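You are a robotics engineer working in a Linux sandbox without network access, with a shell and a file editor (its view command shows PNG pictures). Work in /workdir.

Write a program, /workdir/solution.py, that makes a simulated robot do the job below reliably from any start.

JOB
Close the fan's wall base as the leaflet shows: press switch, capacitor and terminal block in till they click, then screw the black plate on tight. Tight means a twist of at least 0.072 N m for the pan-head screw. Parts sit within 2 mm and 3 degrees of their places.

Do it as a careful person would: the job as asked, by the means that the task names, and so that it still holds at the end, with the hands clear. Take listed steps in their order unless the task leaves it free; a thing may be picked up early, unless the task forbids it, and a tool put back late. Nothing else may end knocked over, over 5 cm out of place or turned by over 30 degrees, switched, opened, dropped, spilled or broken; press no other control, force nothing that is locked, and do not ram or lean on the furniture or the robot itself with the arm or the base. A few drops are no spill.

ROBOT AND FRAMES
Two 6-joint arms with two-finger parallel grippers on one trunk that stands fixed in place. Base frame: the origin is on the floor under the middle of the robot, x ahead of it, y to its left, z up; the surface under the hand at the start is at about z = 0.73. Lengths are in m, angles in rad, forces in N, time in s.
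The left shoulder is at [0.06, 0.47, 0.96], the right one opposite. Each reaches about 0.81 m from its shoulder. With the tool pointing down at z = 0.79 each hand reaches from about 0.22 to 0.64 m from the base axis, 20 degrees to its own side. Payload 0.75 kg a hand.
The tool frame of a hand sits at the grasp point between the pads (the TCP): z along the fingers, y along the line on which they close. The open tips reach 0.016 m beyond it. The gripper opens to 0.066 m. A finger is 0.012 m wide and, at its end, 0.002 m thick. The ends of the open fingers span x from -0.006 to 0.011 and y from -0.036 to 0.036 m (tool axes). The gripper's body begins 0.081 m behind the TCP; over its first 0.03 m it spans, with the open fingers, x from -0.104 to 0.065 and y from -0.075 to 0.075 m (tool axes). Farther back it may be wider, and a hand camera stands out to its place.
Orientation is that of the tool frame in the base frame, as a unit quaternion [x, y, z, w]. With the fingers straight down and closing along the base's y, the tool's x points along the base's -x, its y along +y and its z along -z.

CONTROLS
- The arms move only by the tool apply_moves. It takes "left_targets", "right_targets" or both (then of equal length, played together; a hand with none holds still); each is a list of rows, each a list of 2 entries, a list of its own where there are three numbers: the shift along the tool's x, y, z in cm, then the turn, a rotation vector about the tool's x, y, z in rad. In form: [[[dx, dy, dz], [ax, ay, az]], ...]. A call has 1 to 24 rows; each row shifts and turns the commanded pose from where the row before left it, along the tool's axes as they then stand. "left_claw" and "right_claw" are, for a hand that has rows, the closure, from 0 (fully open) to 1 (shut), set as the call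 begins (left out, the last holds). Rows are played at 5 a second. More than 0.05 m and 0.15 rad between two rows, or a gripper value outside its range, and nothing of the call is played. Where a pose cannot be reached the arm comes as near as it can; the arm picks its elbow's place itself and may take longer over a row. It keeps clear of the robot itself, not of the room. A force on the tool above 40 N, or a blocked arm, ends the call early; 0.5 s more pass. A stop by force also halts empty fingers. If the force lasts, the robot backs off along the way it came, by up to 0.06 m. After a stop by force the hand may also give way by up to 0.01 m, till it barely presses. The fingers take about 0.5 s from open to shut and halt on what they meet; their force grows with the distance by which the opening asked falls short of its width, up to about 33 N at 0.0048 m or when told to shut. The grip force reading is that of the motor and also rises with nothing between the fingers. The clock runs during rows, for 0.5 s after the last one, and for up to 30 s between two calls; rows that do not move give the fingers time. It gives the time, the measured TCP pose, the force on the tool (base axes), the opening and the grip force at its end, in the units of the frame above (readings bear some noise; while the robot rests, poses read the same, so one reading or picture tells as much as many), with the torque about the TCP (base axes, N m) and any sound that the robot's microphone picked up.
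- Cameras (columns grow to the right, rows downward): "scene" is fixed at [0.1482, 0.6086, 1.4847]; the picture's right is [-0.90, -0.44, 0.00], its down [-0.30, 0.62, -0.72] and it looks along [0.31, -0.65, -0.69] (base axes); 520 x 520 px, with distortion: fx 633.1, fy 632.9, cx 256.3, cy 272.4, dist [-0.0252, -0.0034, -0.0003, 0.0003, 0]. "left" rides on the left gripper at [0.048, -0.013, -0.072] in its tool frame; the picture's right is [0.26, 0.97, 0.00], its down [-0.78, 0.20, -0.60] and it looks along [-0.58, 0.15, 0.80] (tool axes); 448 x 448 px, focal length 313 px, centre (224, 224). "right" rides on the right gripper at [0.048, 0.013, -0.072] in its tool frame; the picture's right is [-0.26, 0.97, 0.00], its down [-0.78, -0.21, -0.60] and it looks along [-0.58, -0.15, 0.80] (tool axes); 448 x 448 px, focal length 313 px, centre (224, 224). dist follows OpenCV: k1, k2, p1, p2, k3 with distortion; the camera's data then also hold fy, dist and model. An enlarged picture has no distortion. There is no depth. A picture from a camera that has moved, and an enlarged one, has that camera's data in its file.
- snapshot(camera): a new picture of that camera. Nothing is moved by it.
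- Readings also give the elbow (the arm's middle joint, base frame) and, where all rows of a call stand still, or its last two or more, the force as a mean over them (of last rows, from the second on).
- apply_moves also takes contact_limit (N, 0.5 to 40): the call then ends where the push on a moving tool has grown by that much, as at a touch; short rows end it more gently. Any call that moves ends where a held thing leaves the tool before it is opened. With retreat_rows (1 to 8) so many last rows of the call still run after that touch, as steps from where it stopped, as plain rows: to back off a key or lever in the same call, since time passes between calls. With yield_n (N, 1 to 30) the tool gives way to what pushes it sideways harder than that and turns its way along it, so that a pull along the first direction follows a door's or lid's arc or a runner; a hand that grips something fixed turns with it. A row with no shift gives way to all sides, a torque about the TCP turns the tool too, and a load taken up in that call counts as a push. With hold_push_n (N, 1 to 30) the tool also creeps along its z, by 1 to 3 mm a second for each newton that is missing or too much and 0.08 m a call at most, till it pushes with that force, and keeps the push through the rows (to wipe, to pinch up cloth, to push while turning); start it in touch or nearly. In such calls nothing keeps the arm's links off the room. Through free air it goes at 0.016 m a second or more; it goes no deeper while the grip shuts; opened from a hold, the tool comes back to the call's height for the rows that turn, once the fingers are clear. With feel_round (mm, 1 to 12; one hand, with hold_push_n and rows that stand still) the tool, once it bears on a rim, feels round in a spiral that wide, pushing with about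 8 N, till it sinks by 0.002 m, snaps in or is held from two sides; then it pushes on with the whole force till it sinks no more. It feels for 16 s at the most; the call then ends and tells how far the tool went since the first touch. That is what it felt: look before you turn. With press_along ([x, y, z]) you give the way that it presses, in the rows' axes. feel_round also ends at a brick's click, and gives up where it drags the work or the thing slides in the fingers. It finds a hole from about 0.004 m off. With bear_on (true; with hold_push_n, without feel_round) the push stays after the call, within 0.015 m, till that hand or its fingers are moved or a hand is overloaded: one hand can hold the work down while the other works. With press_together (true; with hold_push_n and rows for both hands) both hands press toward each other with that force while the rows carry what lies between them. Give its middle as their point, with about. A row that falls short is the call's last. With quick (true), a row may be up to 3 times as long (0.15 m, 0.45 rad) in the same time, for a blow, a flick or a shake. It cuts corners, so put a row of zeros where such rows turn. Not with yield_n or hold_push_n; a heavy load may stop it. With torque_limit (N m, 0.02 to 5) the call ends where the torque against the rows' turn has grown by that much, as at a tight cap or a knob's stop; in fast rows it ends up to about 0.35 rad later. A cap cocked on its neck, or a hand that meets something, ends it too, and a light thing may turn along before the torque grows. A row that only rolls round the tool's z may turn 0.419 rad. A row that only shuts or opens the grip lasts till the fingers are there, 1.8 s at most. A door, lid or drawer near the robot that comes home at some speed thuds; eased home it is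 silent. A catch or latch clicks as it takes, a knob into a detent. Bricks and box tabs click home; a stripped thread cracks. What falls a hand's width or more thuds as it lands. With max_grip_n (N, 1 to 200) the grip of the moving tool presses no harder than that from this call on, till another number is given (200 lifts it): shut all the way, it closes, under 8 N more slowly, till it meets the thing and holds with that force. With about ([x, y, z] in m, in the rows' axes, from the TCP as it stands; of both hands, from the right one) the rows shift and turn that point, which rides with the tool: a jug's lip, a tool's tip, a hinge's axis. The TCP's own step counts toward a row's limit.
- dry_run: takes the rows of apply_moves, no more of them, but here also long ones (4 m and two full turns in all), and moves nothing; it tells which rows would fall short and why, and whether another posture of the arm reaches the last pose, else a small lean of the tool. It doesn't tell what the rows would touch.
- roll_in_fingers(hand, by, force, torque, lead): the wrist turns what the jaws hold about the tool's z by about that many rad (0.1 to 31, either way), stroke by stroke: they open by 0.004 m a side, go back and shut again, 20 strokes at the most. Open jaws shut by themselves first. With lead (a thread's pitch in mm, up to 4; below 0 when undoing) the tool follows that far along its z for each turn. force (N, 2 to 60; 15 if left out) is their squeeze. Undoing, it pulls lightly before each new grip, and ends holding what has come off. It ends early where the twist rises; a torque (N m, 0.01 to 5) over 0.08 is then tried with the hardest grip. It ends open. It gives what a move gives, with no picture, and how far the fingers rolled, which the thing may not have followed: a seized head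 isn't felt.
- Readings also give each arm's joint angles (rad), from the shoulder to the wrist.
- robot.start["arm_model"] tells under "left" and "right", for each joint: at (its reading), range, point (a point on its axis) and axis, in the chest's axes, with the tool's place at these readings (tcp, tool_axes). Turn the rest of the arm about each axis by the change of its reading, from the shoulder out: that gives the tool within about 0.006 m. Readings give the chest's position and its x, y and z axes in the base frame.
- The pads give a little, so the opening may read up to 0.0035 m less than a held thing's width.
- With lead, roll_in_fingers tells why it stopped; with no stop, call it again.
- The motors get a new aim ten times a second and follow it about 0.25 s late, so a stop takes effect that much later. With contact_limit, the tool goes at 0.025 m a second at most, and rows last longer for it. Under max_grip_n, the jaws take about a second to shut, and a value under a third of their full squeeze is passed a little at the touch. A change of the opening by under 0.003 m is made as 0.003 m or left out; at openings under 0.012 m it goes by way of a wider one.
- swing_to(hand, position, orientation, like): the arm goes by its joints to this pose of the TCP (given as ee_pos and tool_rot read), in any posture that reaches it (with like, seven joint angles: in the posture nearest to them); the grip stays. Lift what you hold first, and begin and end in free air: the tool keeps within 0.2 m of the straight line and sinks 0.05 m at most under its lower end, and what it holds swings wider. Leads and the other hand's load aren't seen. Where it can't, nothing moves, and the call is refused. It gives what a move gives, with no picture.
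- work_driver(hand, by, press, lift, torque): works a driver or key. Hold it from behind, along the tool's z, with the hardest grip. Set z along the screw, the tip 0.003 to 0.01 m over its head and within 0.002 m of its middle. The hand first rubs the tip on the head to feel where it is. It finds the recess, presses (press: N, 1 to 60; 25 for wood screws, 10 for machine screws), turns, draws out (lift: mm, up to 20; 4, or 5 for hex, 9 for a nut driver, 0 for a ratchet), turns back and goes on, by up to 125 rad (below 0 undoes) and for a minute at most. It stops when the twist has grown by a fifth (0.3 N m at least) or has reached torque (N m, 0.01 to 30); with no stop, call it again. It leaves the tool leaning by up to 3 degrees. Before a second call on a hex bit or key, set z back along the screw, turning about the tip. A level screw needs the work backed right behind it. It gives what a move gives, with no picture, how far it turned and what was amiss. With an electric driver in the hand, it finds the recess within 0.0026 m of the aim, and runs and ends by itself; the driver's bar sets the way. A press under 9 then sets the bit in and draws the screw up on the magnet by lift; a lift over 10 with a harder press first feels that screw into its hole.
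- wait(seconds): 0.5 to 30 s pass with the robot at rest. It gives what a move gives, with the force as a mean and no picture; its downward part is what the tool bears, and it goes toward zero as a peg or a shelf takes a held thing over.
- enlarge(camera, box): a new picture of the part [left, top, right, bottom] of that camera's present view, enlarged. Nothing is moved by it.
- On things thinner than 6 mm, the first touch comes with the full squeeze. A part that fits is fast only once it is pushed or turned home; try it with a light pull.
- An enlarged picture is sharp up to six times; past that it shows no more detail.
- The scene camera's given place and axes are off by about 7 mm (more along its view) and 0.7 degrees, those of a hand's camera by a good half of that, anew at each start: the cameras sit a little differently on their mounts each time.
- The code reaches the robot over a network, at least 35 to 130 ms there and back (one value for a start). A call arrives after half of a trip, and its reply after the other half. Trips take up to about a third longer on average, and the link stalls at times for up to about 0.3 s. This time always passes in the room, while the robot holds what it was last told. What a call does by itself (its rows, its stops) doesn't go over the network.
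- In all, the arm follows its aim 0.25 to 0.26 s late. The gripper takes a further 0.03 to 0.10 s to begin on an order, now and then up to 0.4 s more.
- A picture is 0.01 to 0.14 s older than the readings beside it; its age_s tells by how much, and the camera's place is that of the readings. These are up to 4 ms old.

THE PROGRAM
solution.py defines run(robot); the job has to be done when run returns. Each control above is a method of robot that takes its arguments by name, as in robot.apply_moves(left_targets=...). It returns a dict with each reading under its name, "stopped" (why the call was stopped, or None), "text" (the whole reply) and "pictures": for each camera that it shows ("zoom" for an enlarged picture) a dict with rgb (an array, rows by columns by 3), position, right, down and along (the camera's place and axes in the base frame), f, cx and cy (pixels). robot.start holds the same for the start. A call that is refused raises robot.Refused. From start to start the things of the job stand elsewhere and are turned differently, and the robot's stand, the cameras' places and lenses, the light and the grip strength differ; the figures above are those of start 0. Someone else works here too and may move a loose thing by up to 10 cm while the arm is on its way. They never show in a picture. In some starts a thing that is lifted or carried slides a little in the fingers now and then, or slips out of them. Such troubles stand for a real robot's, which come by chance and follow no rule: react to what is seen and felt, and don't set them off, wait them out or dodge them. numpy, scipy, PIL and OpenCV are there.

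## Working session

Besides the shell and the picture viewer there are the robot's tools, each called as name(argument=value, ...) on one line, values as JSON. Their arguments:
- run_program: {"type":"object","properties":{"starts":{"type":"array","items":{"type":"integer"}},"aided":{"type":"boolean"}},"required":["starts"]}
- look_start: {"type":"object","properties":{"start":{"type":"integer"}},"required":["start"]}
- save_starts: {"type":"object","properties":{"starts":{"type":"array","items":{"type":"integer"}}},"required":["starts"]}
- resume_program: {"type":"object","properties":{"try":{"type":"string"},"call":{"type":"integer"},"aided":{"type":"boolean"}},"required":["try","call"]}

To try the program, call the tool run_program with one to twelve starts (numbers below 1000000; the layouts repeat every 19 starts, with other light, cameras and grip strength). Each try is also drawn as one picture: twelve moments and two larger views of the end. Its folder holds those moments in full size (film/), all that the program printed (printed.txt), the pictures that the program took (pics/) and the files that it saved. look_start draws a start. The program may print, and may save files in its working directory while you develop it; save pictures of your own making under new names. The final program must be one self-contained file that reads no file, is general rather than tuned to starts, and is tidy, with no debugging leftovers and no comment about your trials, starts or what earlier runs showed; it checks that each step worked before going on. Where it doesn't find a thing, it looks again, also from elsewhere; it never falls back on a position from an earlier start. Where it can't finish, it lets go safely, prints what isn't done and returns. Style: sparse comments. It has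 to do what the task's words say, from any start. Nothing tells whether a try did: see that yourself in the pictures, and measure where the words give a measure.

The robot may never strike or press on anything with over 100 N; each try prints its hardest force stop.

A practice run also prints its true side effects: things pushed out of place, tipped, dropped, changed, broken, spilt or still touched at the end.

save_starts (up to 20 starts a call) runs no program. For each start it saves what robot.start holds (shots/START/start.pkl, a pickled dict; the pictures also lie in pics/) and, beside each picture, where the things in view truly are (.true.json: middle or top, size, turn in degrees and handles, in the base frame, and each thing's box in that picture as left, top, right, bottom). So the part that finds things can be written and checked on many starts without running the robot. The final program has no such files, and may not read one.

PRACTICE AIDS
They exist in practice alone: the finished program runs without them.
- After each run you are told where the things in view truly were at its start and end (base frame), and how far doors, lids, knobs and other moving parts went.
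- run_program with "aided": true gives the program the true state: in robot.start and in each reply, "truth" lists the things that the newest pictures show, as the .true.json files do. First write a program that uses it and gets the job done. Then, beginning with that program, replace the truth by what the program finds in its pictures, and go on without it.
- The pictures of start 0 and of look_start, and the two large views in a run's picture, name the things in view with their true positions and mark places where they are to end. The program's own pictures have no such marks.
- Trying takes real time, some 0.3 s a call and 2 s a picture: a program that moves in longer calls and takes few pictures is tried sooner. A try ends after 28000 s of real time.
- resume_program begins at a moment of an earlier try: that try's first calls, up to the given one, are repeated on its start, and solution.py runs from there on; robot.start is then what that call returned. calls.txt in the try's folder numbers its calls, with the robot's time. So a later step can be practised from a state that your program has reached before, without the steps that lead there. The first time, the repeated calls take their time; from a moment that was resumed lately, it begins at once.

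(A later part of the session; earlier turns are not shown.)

```bash
cd /workdir && cat lib/c_vision.py lib/d_things.py
```

```text
# Pictures

def sample(image, uv):
    flat = np.asarray(uv, np.float32).reshape(-1, 2)
    grid = np.vstack([flat, np.zeros((512 - len(flat) % 512, 2), np.float32)]).reshape(-1, 512, 2)
    values = cv2.remap(image, grid, None, cv2.INTER_LINEAR, borderMode=cv2.BORDER_REPLICATE)
    return values.reshape((-1,) + image.shape[2:])[:len(flat)].reshape(uv.shape[:-1] + image.shape[2:])


def blur(image, sigma):
    return cv2.GaussianBlur(image, (0, 0), sigma)


def finger_sections(gap, side):
    """Corners of a finger's cross-sections, from its tip to its root, in the tool's frame."""
    sections = ((15.4, -1.2, 8.6, 0, 2.4), (-25, -16, 16.8, 4, 19.8), (-42, -22, 21, 6, 27), (-50, -25, 27, 6.5, 29),
                (-58, -27, 28, 7, 30), (-81, -24, 22, 8, 32))
    return np.array([box((x0, x1), side * (np.array((y0, y1)) + gap / 2 / MM), (z,)) for z, x0, x1, y0, y1 in sections])


TONES = {
    "light": lambda r, g, b, level: (b / level) ** 1.3,
    "dark": lambda r, g, b, level: -((r + g + b) / 3 / level) ** 1.3,
    "grey": lambda r, g, b, level: np.clip(np.log((b + 12) / (r + 12)), -0.45, -0.05) * 2.5,
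    "yellow": lambda r, g, b, level: (r + g - 2.8 * b) / 2 / level,
    "blue": lambda r, g, b, level: (b - r) / level,
    "any": lambda r, g, b, level: np.log(np.dstack([r + 20, b + 20, ((b + 15) / (r + 15)) ** 1.5])) * 0.6,
}


class View:
    """A picture with its camera's pose."""

    def __init__(self, picture, pose, white=1.0):
        self.rgb = picture["rgb"].astype(np.float32) / white
        self.size = len(self.rgb)
        self.f = picture["f"]
        self.centre = np.array([picture["cx"], picture["cy"]]) - 0.5
        self.pose = pose
        self.hidden = np.zeros(self.rgb.shape[:2], np.uint8)
        self.tones = {}

    def tone(self, name):
        if name not in self.tones:
            self.tones[name] = TONES[name](*cv2.split(blur(self.rgb, 0.8)), blur(self.rgb.mean(2), 9) + 15)
        return self.tones[name]

    def detail(self, points):
        """How sharply the picture changes at some points."""
        if "detail" not in self.tones:
            scale = self.scale(points.mean(0)) * MM
            slope = np.gradient(blur(self.tone("any"), 0.2 * scale), axis=(0, 1))
            self.tones["detail"] = blur(np.minimum(np.sqrt(np.square(slope).sum((0, 3))) * scale, 0.5), 0.7 * scale)
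        return sample(self.tones["detail"], self.project(points))

    def local(self, points):
        return (points - self.pose[:3, 3]) @ self.pose[:3, :3]

    def project(self, points):
        v = self.local(points)
        return self.centre + self.f * v[..., :2] / np.maximum(v[..., 2:], 0.004)

    def scale(self, point):
        """Pixels per metre at a point."""
        return self.f / max(self.local(point)[2], 0.01)

    def rays(self, uv):
        v = (np.asarray(uv) - self.centre) / self.f
        return np.concatenate([v, np.ones(v.shape[:-1] + (1,))], -1) @ self.pose[:3, :3].T

    def on_level(self, uv, z):
        rays = self.rays(uv)
        return self.pose[:3, 3] + rays * (z - self.pose[2, 3]) / np.minimum(rays[..., 2:], -1e-3)

    def mask(self, solids, grow=0):
        mask = np.zeros_like(self.hidden)
        for corners in solids:
            uv = np.clip(self.project(corners), -2e4, 2e4)
            cv2.fillConvexPoly(mask, cv2.convexHull(np.round(uv * 8).astype(np.int32)), 1, shift=3)
        if grow >= 1:
            mask = cv2.dilate(mask, cv2.getStructuringElement(cv2.MORPH_ELLIPSE, (2 * int(grow) + 1,) * 2))
        return mask

    def coloured(self, solids, low, high):
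        """The share of the solids' pixels whose ratio of blue to red lies in a range."""
        r, _, b = self.rgb[self.mask(solids) > self.hidden].T + 5
        return ((b > low * r) & (b < high * r)).sum() / (len(r) + 20)

    def hide_fingers(self, tool, gap, margin):
        pieces = [carry(tool, s[i:i + 2].reshape(-1, 3))
                  for s in (finger_sections(gap, -1), finger_sections(gap, 1)) for i in range(4)]
        self.hidden = self.mask(pieces, 2 + min(margin * self.f / 0.09, 25))

    def shows(self, uv, border=1):
        inside = (uv.min(-1) >= border) & (uv.max(-1) < self.size - 1 - border)
        u = np.clip(uv, 0, self.size - 1).astype(int)
        return inside & (self.hidden[u[..., 1], u[..., 0]] == 0)

    def find_edges(self, points, tangents, tone, reach):
        """Where, across each edge, the tone rises most toward its left; with normals and strengths."""
        uv = self.project(points)
        along = unit(self.project(points + 1e-4 * tangents) - uv)
        normal = np.c_[along[:, 1], -along[:, 0]]
        steps = np.linspace(-reach - 1, reach + 1, int(min(4 * reach, 40)) + 5)
        across = uv[:, None] + normal[:, None] * steps[:, None]
        profile = sum(sample(self.tone(tone), across + k * along[:, None]) for k in (-1.2, 0, 1.2)) / 3
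        spacing = steps[1] - steps[0]
        rise, steps = (profile[:, 2:] - profile[:, :-2]) / (2 * spacing), steps[1:-1]
        rise = norm(rise) if rise.ndim == 3 else rise
        peaks = (rise[:, 1:-1] >= rise[:, 2:]) & (rise[:, 1:-1] >= rise[:, :-2])
        k = np.argmax(peaks * rise[:, 1:-1] * np.exp(-0.5 * (steps[1:-1] / reach) ** 2), 1) + 1
        i = np.arange(len(k))
        a, b, c = rise[i, k - 1], rise[i, k], rise[i, k + 1]
        offset = steps[k] + spacing * np.clip(0.5 * (a - c) / np.minimum(a - 2 * b + c, -1e-9), -1, 1)
        found = uv + normal * offset[:, None]
        return found, normal, b * peaks[i, k - 1] * self.shows(found)


def fit(edges, views, T, spread, reaches, guess=None, floor=0.025):
    """Fit a model's pose to the edges in some views.

    edges(view, T) lists (tone, points and tangents in the model's frame); spread is the covariance of T, as a twist
    in that frame; reaches are the search widths in m. Gives the pose, its information and the share of edges met.
    """
    first, prior = T, np.linalg.inv(spread)
    T = T if guess is None else guess
    information, share = np.zeros((6, 6)), 0.0
    for reach in reaches:
        matches, total = [], 0
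        for view in views:
            for tone, E in edges(view, T):
                E = E[view.shows(view.project(carry(T, E[:, :3])), 3)]
                if len(E):
                    points = carry(T, E[:, :3])
                    pixels = max(1.5, reach * view.scale(points.mean(0)))
                    found, normal, strength = view.find_edges(points, E[:, 3:] @ T[:3, :3].T, tone, pixels)
                    ok = strength > floor
                    matches.append((view, E[ok, :3], found[ok], normal[ok], pixels))
                    total += len(E)
        if total < 8:
            return T, np.zeros((6, 6)), 0.0
        for _ in range(3):
            information, gradient, met = np.zeros((6, 6)), np.zeros(6), 0
            for view, P, found, normal, pixels in matches:
                v = view.local(carry(T, P))
                miss = ((view.centre + view.f * v[:, :2] / v[:, 2:] - found) * normal).sum(1)
                pull = np.c_[normal, -(normal * v[:, :2]).sum(1) / v[:, 2]] * view.f / v[:, 2:]
                pull = pull @ view.pose[:3, :3].T @ T[:3, :3]
                J = np.c_[pull, np.cross(P, pull)]
                weight = 1 / (1 + (3 * miss / pixels) ** 2) ** 1.5 / (0.5 * pixels) ** 2
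                information += J.T @ (J * weight[:, None])
                gradient += J.T @ (miss * weight)
                met += (abs(miss) < 0.6 * pixels).sum()
            T = T @ from_twist(-np.linalg.solve(information + prior, gradient + prior @ twist(inv(first) @ T)))
        share = met / total
    return T, information, share


def spread_of(shift, turn):
    return np.diag(np.r_[np.ones(3) * shift, np.ones(3) * turn] ** 2)


def spread_along(T, axes, sigmas):
    """The spread of a pose, given along the axes of another frame."""
    R = block_diag(*[T[:3, :3].T @ axes[:3, :3]] * 2)
    return R @ np.diag(sigmas) ** 2 @ R.T


def finger_edges(gap):
    edges = []
    for side in (-1, 1):
        corners = np.array([(16.8, 19.7, -25), (8.8, 2.9, 14.2), (7.6, -0.1, 15.35), (-0.2, -0.1, 15.4),
                            (-1.85, 0.1, 13.6), (-23.2, 6.13, -45)])
        corners = (corners + Y * gap / 2 / MM) * (1, side, 1)
        E = np.vstack([line(corners[0], corners[1], 24), line(corners[2], corners[3], 12), line(corners[4], corners[5], 36)])
        edges.append(E if side > 0 else reverse(E))
    return np.vstack(edges)


def match_fingers(view, edges):
    """The shift of the tool under which its fingers' outline lies best on a view's edges."""
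    tone = blur(view.tone("dark"), 1.5)
    steps = np.arange(-9, 9.1, 0.9) * MM
    shifts = np.array(list(itertools.product(steps, repeat=3)))
    uv = view.project(edges[::2, :3] + shifts[:, None])
    along = unit(view.project(edges[::2, :3] + 1e-4 * edges[::2, 3:]) - view.project(edges[::2, :3]))
    normal = 2 * np.c_[along[:, 1], -along[:, 0]]
    rise = np.clip(sample(tone, uv + normal) - sample(tone, uv - normal), -0.3, 0.3)
    return frame(shifts[np.argmax((rise * view.shows(uv)).sum(1))])


def silhouette(view, T, solids, spacing=5):
    """Each convex solid's share of the outline of their union, as edges in the model's frame."""
    hulls = []
    for corners in solids:
        uv = view.project(carry(T, corners))
        order = cv2.convexHull(uv.astype(np.float32), clockwise=True, returnPoints=False)[:, 0]
        hulls.append((corners[order], uv[order]))
    edges = []
    for i, (corners, uv) in enumerate(hulls):
        run = np.r_[0, np.cumsum(norm(np.roll(uv, -1, 0) - uv))]
        at = np.arange(spacing / 2, min(run[-1], 4000), spacing)
        k = np.searchsorted(run, at) - 1
        side = (np.roll(corners, -1, 0) - corners)[k]
        points = corners[k] + side * ((at - run[k]) / (run[k + 1] - run[k]))[:, None]
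        seen, keep = view.project(carry(T, points)), np.ones(len(at), bool)
        for _, other in hulls[:i] + hulls[i + 1:]:
            along = unit(np.roll(other, -1, 0) - other)
            keep &= ((seen[:, None] - other) * np.c_[along[:, 1], -along[:, 0]]).sum(-1).min(1) < -1
        edges.append(np.c_[points, unit(side)][keep])
    return edges


def overhead(view, centre, half, pitch):
    """Pixels of a view under a level square grid: rows run along y, columns along x."""
    steps = np.arange(-half, half + pitch / 2, pitch)
    points = np.stack(np.broadcast_arrays(steps[None], steps[:, None], 0.0), -1) + centre
    return points, view.project(points)


def match_level(view, solids, tone, poses, top, window, pitch=2 * MM):
    """Slide each pose level through a window; gives the one whose outline lies best on edges, and its score."""
    best, half, n = (0.0, poses[0]), window + 0.17, int(window / pitch)
    for z in {round(T[2, 3], 4) for T in poses}:
        centre = np.r_[poses[0][:2, 3], z + top]
        points, uv = overhead(view, centre, half, pitch)
        image = blur(sample(view.tone(tone), uv), 1.2)
        seen = cv2.erode(view.shows(uv).astype(np.uint8), np.ones((5, 5)))
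        slope = np.stack(np.gradient(image)[::-1], -1) * seen[..., None]
        slope /= norm(slope)[..., None] + 0.04
        for T in (T for T in poses if round(T[2, 3], 4) == z):
            E = np.vstack(silhouette(view, T, solids, 8 * MM * view.scale(centre)))
            a, b = (view.on_level(view.project(carry(T, E[:, :3] + k * E[:, 3:])), centre[2]) for k in (0, MM))
            cells = np.clip(np.round((a - points[0, 0])[:, :2] / pitch), n, len(image) - n - 1).astype(int)
            inward = unit(np.cross(Z, b - a))[:, :2].astype(np.float32)
            score = sum(slope[v - n:v + n + 1, u - n:u + n + 1] @ w for (u, v), w in zip(cells, inward)) / len(E)
            v, u = np.unravel_index(score.argmax(), score.shape)
            if score.max() > best[0]:
                best = score.max(), moved(T, np.array([u - n, v - n, 0]) * pitch)
    return best[1], best[0]


def edge_maps(view, tone, centre, pitch, half):
    """How plainly the tone rises in each of 16 directions, on a grid of pixels round a point."""
    step = pitch * view.scale(centre)
    uv = view.project(centre) + step * np.dstack(np.meshgrid(*[np.arange(-half, half + 1)] * 2))
    image = np.atleast_3d(sample(blur(view.tone(tone), 0.6 * step), uv))
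    slope = np.stack(np.gradient(image, axis=(0, 1))[::-1], -1)
    size, seen = np.sqrt((slope ** 2).sum((2, 3))), cv2.erode(view.shows(uv).astype(np.uint8), np.ones((3, 3)))
    maps = []
    for a in np.arange(16) * np.pi / 8:
        rise = slope @ heading(a)[:2]
        rise = norm(rise) if image.shape[2] > 1 else np.maximum(rise[..., 0], 0)
        plain = np.where(seen, (rise / (size + 1e-6)) ** 6 * size / (size + 0.05), 0.3)
        maps.append(blur(plain.astype(np.float32), 0.7))
    return maps


def match(views, edges, poses, size, window, pitch):
    """Shift each pose through a window; gives the scores and the poses that lie best on the views' edges, best first."""
    centre, n = poses[0][:3, 3], int(norm(np.array(window)) / pitch) + 1
    half = n + int(size / pitch)
    shifts = np.stack(np.meshgrid(*[np.arange(-w, w + 1e-6, 1.5 * pitch) for w in window]), -1).reshape(-1, 3)
    totals = np.zeros((len(poses), len(shifts)), np.float32)
    for view in views:
        maps, origin, step = {}, view.project(centre), pitch * view.scale(centre)
        column, row = np.clip(np.round((view.project(centre + shifts) - origin) / step) + n, 0, 2 * n).astype(int).T
        for T, total in zip(poses, totals):
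            score, count = np.zeros((2 * n + 1,) * 2, np.float32), 0
            for tone, E in edges(view, T):
                if tone not in maps:
                    maps[tone] = edge_maps(view, tone, centre, pitch, half)
                a, b = (view.project(carry(T, E[:, :3] + k * E[:, 3:])) for k in (0, 1e-4))
                ways = np.round(np.arctan2(a[:, 0] - b[:, 0], b[:, 1] - a[:, 1]) * 8 / np.pi).astype(int)
                for (u, v), way in zip(np.clip(np.round((a - origin) / step) + half, n, 2 * half - n).astype(int), ways):
                    score += maps[tone][way % 16][v - n:v + n + 1, u - n:u + n + 1]
                count += len(E)
            total += cv2.dilate(score, np.ones((3, 3)))[row, column] / (count + 4) / len(views)
    best = [(total.max(), moved(T, shifts[total.argmax()])) for T, total in zip(poses, totals)]
    return sorted(best, key=lambda item: -item[0])


def peaks(response, floor, apart):
    """Pixels where a response is at its highest, the strongest first."""
    v, u = np.nonzero((response > floor) & (response == cv2.dilate(response, np.ones((int(apart) | 1,) * 2))))
    return np.c_[u, v][np.argsort(-response[v, u])]


def blobs(view, tone, sigma, covered):
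    """Pixels where a tone stands out from its surroundings."""
    image, seen = view.tone(tone), (1 - (view.hidden | covered)).astype(np.float32)
    near, far = (blur(image * seen, s) / (blur(seen, s) + 0.01) for s in (sigma, 2.5 * sigma))
    return peaks((near - far) * (blur(seen, sigma) > 0.6), 0.08, 3 * sigma)


def specks(view, sigma, covered):
    """Pixels where something small and grey glitters."""
    down, right = np.gradient(view.tone("any"), axis=(0, 1))
    weight = cv2.erode(1 - (view.hidden | covered), np.ones((5, 5))) / (np.sqrt((down ** 2 + right ** 2).sum(2)) + 0.05)
    a, b, c = (blur((u * v).sum(2) * weight, sigma) for u, v in ((down, down), (down, right), (right, right)))
    grey = blur(view.tone("grey"), 0.7 * sigma) - blur(view.tone("grey"), 3 * sigma)
    return peaks(((a + c) / 2 - np.hypot((a - c) / 2, b)) * np.clip(0.3 + 4 * grey, 0.05, 1), 0.012, 5 * sigma)
# The things of the job. The housing's frame lies on the table under the middle of its rim, y toward the wide end.

RIM, BOSS_TOP, SEAT_FLOOR = 62, 57, 30
BOSSES = ((-43, 92), (43, 92), (-22, -98), (22, -98))


def pear(inset, z, n=1):
    """Edges along the housing's outline, inset by some mm."""
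    wide, narrow = np.array([0, 60.5, z]), np.array([0, -84.5, z])
    slant = np.arcsin(24 / 145)
    right, left, R, r = heading(-slant), heading(np.pi + slant), 68 - inset, 44 - inset
    return np.vstack([arc(wide, R, 30 * n, -slant, np.pi + slant), line(wide + R * left, narrow + r * left, 18 * n),
                      arc(narrow, r, 18 * n, np.pi + slant, 2 * np.pi - slant),
                      line(narrow + r * right, wide + R * right, 18 * n)])


SHELL = np.vstack([pear(0, RIM)[:, :3], pear(2, 19)[:, :3]])


def open_housing_edges(filled):
    edges = [pear(0, RIM, 2)]
    for x, y in BOSSES:
        edges += [arc(np.array([x, y, BOSS_TOP]), 6.5, 16), reverse(arc(np.array([x, y, BOSS_TOP]), 4, 14))]
    for y, offset in ((60.5, 11.5), (6, 12.5), (-48, 14.5))[filled:]:
        edges += [reverse(oblong(0, y + side * offset, SEAT_FLOOR, 3, 3, 3)) for side in (-1, 1)]
    return np.vstack(edges)


def find_shell(view, expected, spread, unsure):
    """A rough pose of the housing from its outline."""
    turns = np.arange(-2.5, 2.6, 0.25 if spread[5, 5] > 0.01 else 0.5) * min(np.sqrt(spread[5, 5]), 0.15)
    lifts = np.arange(-2, 3) * min(np.sqrt(spread[2, 2]), 0.012)
    guess = expected
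    for window in (min(3 * unsure + 0.01, 0.2), 0.012):
        poses = [flat_frame(*guess[:2, 3], yaw_of(expected) + a, TABLE + z) for a in turns for z in lifts]
        guess, _ = match_level(view, [SHELL], "grey", poses, RIM * MM, window)
    return fit(lambda v, T: [("grey", *silhouette(v, T, [SHELL]))], [view], expected, spread, np.array([7, 5, 3]) * MM, guess)[0]


BOARD_TOP, STRIP_TOP, STAND_TOP = 9, 19, 29
PLANK = box((-95, 95), (-445, 415), (0, BOARD_TOP))
STRIP = box((-18, 8), (182.5, 327.5), (BOARD_TOP, STRIP_TOP))
STAND = box((42, 68), (177, 203), (BOARD_TOP, STAND_TOP))
STAND_HOLE = np.array([55, 190, STAND_TOP])


def board_edges(view, T):
    """The board's upper edges that face away from the camera, and the holes in its fixtures."""
    rim = oblong(0, -15, BOARD_TOP, 95, 430, 70)
    rim = rim[(np.cross(Z, rim[:, 3:]) * (carry(inv(T), view.pose[:3, 3]) - rim[:, :3])).sum(1) > 0]
    holes = [arc(np.array([-5, 195 + 40 * i, STRIP_TOP]), 2.6, 10) for i in range(4)] + [arc(STAND_HOLE, 3.9, 12)]
    return [("light", rim[abs(rim[:, 1]) > 0.15]), ("dark", np.vstack(holes))]


HOLES = [drum(3, (STRIP_TOP,), -5, 195 + 40 * i) for i in range(4)] + [drum(4, (STAND_TOP,), *STAND_HOLE[:2])]
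DRIVER = [box((-66, -58), (186, 290), (14, 24)), box((-79, -45), (286, 395), (BOARD_TOP, 40))]
FIXTURES = [PLANK, STRIP, STAND, *DRIVER, box((-86, -38), (330, 370), (15,)), box((-11, 11), (128, 142), (39,)),
            *(drum(13, (39,), side * x, y) for side in (-1, 1) for x, y in ((72, 60), (46, -103)))]
INSIDE = [pear(0, 24)[:, :3], box((-14, 14), (-150, -128), (55,)), *(drum(6.5, (BOSS_TOP,), *boss) for boss in BOSSES),
          box((-21, 21), (39, 82), (38,)), box((-12, 12), (-72, 28), (38,))]


PLATE_TOP = 60
HANGER = box((-15, 15), (-15, 35), (PLATE_TOP, 75))
LID = [np.vstack([pear(3.5, z)[:, :3] for z in (BOSS_TOP, PLATE_TOP)]), HANGER]
LID_EDGES = [("dark", pear(3.5, PLATE_TOP, 2)), ("light", oblong(0, 80, 60.3, 15, 28, 12))]
CLOSED_EDGES = [("light", pear(0, RIM, 2)), ("dark", pear(3.1, RIM - 1.2, 2)), LID_EDGES[1]]
```

```bash
cd /workdir && cat lib/d_types.py; cat tmp/t65.py
```

```text
BITE = 1.5 * MM


def turn(v):
    return frame(R=rot(v))


def grips_round(axis, across, width, spots):
    """Tool poses that close along an axis with the fingertips at the spots, from all sides; each with its width."""
    return [(frame(spot, rot(axis * a) @ np.c_[np.cross(way * axis, across), way * axis, across]) @ frame(BITE * Z - TIP), width)
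            for spot in spots for way in (1, -1) for a in np.arange(0, 360, 5) * DEG]


class Kind:
    """A sort of small thing. Its frame lies in its middle, z up as it is fitted, y along the housing."""

    def __init__(self, name, solids, tones, pitch):
        self.name, self.solids, self.tones, self.pitch = name, solids, tones, pitch
        self.corners = np.vstack(solids)
        self.size = norm(self.corners).max()

    def set_grips(self, grips):
        self.grips, self.widths = (np.array(column) for column in zip(*grips))
        self.fitting = abs(self.grips[:, 2, 1]) < 0.5

    def edges(self, view, T, spacing=1.5):
        return list(zip(self.tones, silhouette(view, T, self.solids, spacing * self.pitch * view.scale(T[:3, 3]))))

    def refine(self, views, T, spread=spread_of(2 * MM, 0.15), widest=None, sunk=0.0):
        """Fit a pose to the views, but for what lies below the level that the thing is sunk in."""
        def edges(view, T):
            return [(tone, E[carry(T, E[:, :3])[:, 2] > sunk]) for tone, E in self.edges(view, T)]

        return fit(edges, views, T, spread, np.geomspace(widest or 3 * self.pitch, 0.8 * self.pitch, 7))

    def search_in_fingers(self, views, T, tool, spread):
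        """The pose of a held thing that may have slid or turned between the pads, and how well it fits."""
        pivot = moved(tool, tool[:3, :3] @ TIP)
        poses = [pivot @ turn(Y * a) @ inv(pivot) @ T for a in np.array([0, *np.outer(range(7, 60, 7), (1, -1)).ravel()]) * DEG]
        ranked = match(views, self.rough, poses, 1.6 * self.size, np.full(3, 5 * MM), self.pitch)
        T, _, share = max((self.refine(views, pose, spread) for _, pose in ranked[:3]), key=lambda result: result[2])
        return T, share

    def search(self, views, centre, window):
        """The best pose near a place, and how well it meets the views' edges."""
        poses = [moved(T, centre) for T in self.attitudes]
        ranked = match(views, self.rough, poses, 1.15 * self.reach, window, self.pitch)
        fits = [self.refine(views, self.right_way_up(views, T)[0]) for _, T in ranked[:5]]
        T, _, share = max(fits, key=lambda result: result[2])
        return T, share


class Part(Kind):
    give = 0.0

    def __init__(self, name, half, tone, hue, solids, marks, seat, turns=2, clasps=(0, 1, 2)):
        super().__init__(name, solids, [tone] * len(solids), MM)
        self.half, self.hue, self.marks = np.array(half) * MM, hue, marks
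        self.body, self.reach, self.ends = box(*[(-h, h) for h in half]), norm(self.half), 1.4 * self.half[1] - 15.4 * MM
        self.seat = frame(np.array([0, seat, SEAT_FLOOR + half[2]]) * MM)
        self.spins = [turn(Z * 2 * np.pi * i / turns) for i in range(turns)]
        sides = [turn(X * np.pi / 2), turn(Y * np.pi / 2)][:4 // turns]
        leans = [np.eye(4)] + [turn(heading(a) * tilt) for tilt in (0.3, 0.6) for a in np.arange(0, 6.2, 0.3 / tilt)]
        self.attitudes = [turn(Z * yaw) @ lean @ rest for rest in [np.eye(4), *sides] for lean in leans
                          for yaw in np.arange(0, 180, 9) * DEG]
        self.rests = [(T, T) for T in sides + [np.eye(4)] * (turns == 2)]
        self.set_grips([grip for i in clasps for grip in grips_round(*np.eye(3)[[i, i - 2]], 2 * self.half[i], self.spots(i))])

    def spots(self, axis):
        room = np.clip(self.half - 6 * MM, 0, 6 * MM) * (np.arange(3) != axis)
        return np.unique(np.vstack([np.diag(room), -np.diag(room), 0 * room]), axis=0)

    def at_rest(self, T):
        k = abs(T[2, :3]).argmax()
        return np.eye(3)[k] * np.sign(T[2, k])

    def hints(self, view, scale, covered):
        """Pixels where it may lie."""
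        tones = ("grey", "dark") if self.tones[0] == "dark" else self.tones[:1]
        return np.vstack([blobs(view, tone, 7 * MM * scale, covered)[:4] for tone in tones])

    def likeness(self, view, T):
        """Above 1 where the inside of its outline has its colour."""
        return view.coloured([carry(T, self.body)], *self.hue) / 0.3

    def rough(self, view, T):
        return [(self.tones[0], *silhouette(view, T, [self.body], 3 * MM * view.scale(T[:3, 3])))]

    def right_way_up(self, views, T):
        """Of a pose and its upturned twin, the one whose marks show more detail; and by how much."""
        scores = []
        for pose in (T, T @ turn(X * np.pi)):
            score = 0.0
            for view in views:
                eye = carry(inv(pose), view.pose[:3, 3])
                for normal, points in self.marks:
                    facing, places = unit(eye - points.mean(0)) @ normal, carry(pose, points)
                    if facing > 0.3:
                        score += facing * np.mean((view.detail(places) - 0.08) * view.shows(view.project(places)))
            scores.append(score)
        return (T if scores[0] > scores[1] else T @ turn(X * np.pi)), abs(scores[0] - scores[1])


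class Screw(Kind):
    give, hue = 2 * MM, (0.5, 1.3)

    def __init__(self):
        head = np.vstack([drum(4.5, (3.8, 6.4)), drum(3.4, (8,))])
        super().__init__("screw", [head, np.vstack([drum(2.35, (3.8, -7.2)), drum(1.75, (-8.2,))])], ["any"] * 2, 0.45 * MM)
        self.reach = self.size
        self.spins = [turn(Z * a) for a in np.arange(0, 360, 15) * DEG]
        self.attitudes = [turn(Z * yaw) @ turn(X * tilt) for tilt in np.array([10, 30, 48, 63, 78, 93, 108, 124, 145, 175]) * DEG
                          for yaw in np.arange(0, 2 * np.pi, 9 * DEG / np.sin(tilt))]
        self.rests = [(turn(X * tilt * DEG), turn(X * 78 * DEG)) for tilt in (78, 100, 120)]
        self.set_grips(grips_round(X, Y, 9 * MM, [Z * 5 * MM]))

    def at_rest(self, T):
        return -Z if T[2, 2] < -0.9 else unit(T[2, :3] * (1, 1, 0)) * np.sin(78 * DEG) + Z * np.cos(78 * DEG)

    def hints(self, view, scale, covered):
        return specks(view, 2.5 * MM * scale, covered)[:8]

    def likeness(self, view, T):
        """Above 1 where the inside of its outline is grey and glitters."""
        points = carry(T, np.outer(np.arange(-6, 7), Z * MM))
        glitter = np.percentile(view.detail(points) * view.shows(view.project(points)), 30)
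        return min(glitter / 0.2, view.coloured([carry(T, corners) for corners in self.solids], *self.hue) / 0.65)

    def rough(self, view, T):
        return self.edges(view, T, 3)

    def right_way_up(self, views, T):
        """The pose, spun so that its x lies level."""
        return T @ turn(Z * np.arctan2(-T[2, 0], T[2, 1])), np.inf


def on_both_faces(x, ys, zs):
    return [(side * X, box((side * x,), ys, zs)) for side in (-1, 1)]


SWITCH = Part("switch", (16.8, 16.8, 9.8), "dark", (0.64, 1.35),
              [box((-16.8, 16.8), (-16.8, 16.8), (-9.8, 9.8)), drum(12, (9.8, 13)), drum(3, (-9.8, -27.5), n=12)],
              [(Z, drum(12.5, (11,), n=16)), *((heading(a), drum(3, (-19, -23, -27), n=4)) for a in np.arange(4) * np.pi / 2)],
              60.5, turns=4, clasps=(0, 1))
SWITCH.tones[2] = "any"
CAPACITOR = Part("capacitor", (6.9, 17.9, 11.9), "yellow", (0, 0.38), [box((-6.9, 6.9), (-17.9, 17.9), (-11.9, 11.9))],
                 on_both_faces(7, range(-13, 14, 2), (5.5, 7.5)), 6)
TERMINAL = Part("terminal block", (8, 20, 11), "blue", (1.5, 9),
                [box((-8, 8), (-20, 20), (-11, 6)), *(box((-8, 8), (y - 1, y + 1), (6, 11)) for y in (-19, -6.3, 6.3, 19))],
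                [(Z, box((-3, 0, 3), range(-16, 17, 2), (8,))), *on_both_faces(8, range(-16, 17, 2), (6, 7.5))], -48)
SCREW = Screw()
PARTS = SWITCH, CAPACITOR, TERMINAL
PLAINEST_FIRST = CAPACITOR, TERMINAL, SWITCH, SCREW


class Thing:
    def __init__(self, kind, pose, plain=np.inf):
        self.kind, self.pose, self.plain = kind, pose, plain

    @property
    def place(self):
        return self.pose[:3, 3]

    def solids(self):
        return [carry(self.pose, corners) for corners in self.kind.solids]

    def covers(self, place):
        v, corners = carry(inv(self.pose), place), self.kind.corners
        return (v > corners.min(0) - 2 * MM).all() and (v < corners.max(0) + 2 * MM).all()
from S import *
import json,glob
from PIL import Image
def mf(view, edges, R=16):
    tone = blur(view.tone("dark"), 1.5)
    along = unit(view.project(edges[::2, :3] + 1e-4 * edges[::2, 3:]) - view.project(edges[::2, :3]))
    normal = 2 * np.c_[along[:, 1], -along[:, 0]]
    steps = np.arange(-R, R+.1, 1.0) * MM
    shifts = np.array(list(itertools.product(steps, repeat=3)))
    sc=[]
    for ch in np.array_split(shifts,8):
        uv = view.project(edges[::2, :3] + ch[:, None])
        rise = np.clip(sample(tone, uv + normal) - sample(tone, uv - normal), -0.3, 0.3)
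        sc.append((rise * view.shows(uv)).sum(1))
    sc=np.concatenate(sc)
    return frame(shifts[sc.argmax()]), sc.max()
ims=[]
for p in sorted(glob.glob('../runs/057_start17/pics/*_left.png'))[:7]:
    d=json.load(open(p[:-3]+'json')); pic=dict(rgb=np.array(Image.open(p))[...,:3],f=d.get('f',313),cx=d.get('cx',224),cy=d.get('cy',224))
    view=View(pic,from_twist(np.array(MOUNTS['left']))); edges=finger_edges(.0661)
    g,sc=mf(view,edges)
    T,_,share=fit(lambda *_: [("dark", edges)], [view], np.eye(4), spread_of(3 * MM, 0.007), np.array([2, 1.5, 1, 0.6, 0.4, 0.3]) * MM, g)
    print(p[-13:],pic['f'],g[:3,3]*1000,sc,twist(T)*1000,share)
    ims.append(overlay(view,carry(T,edges[:,:3]),k=1))
sheet('out.png',ims,4)
```

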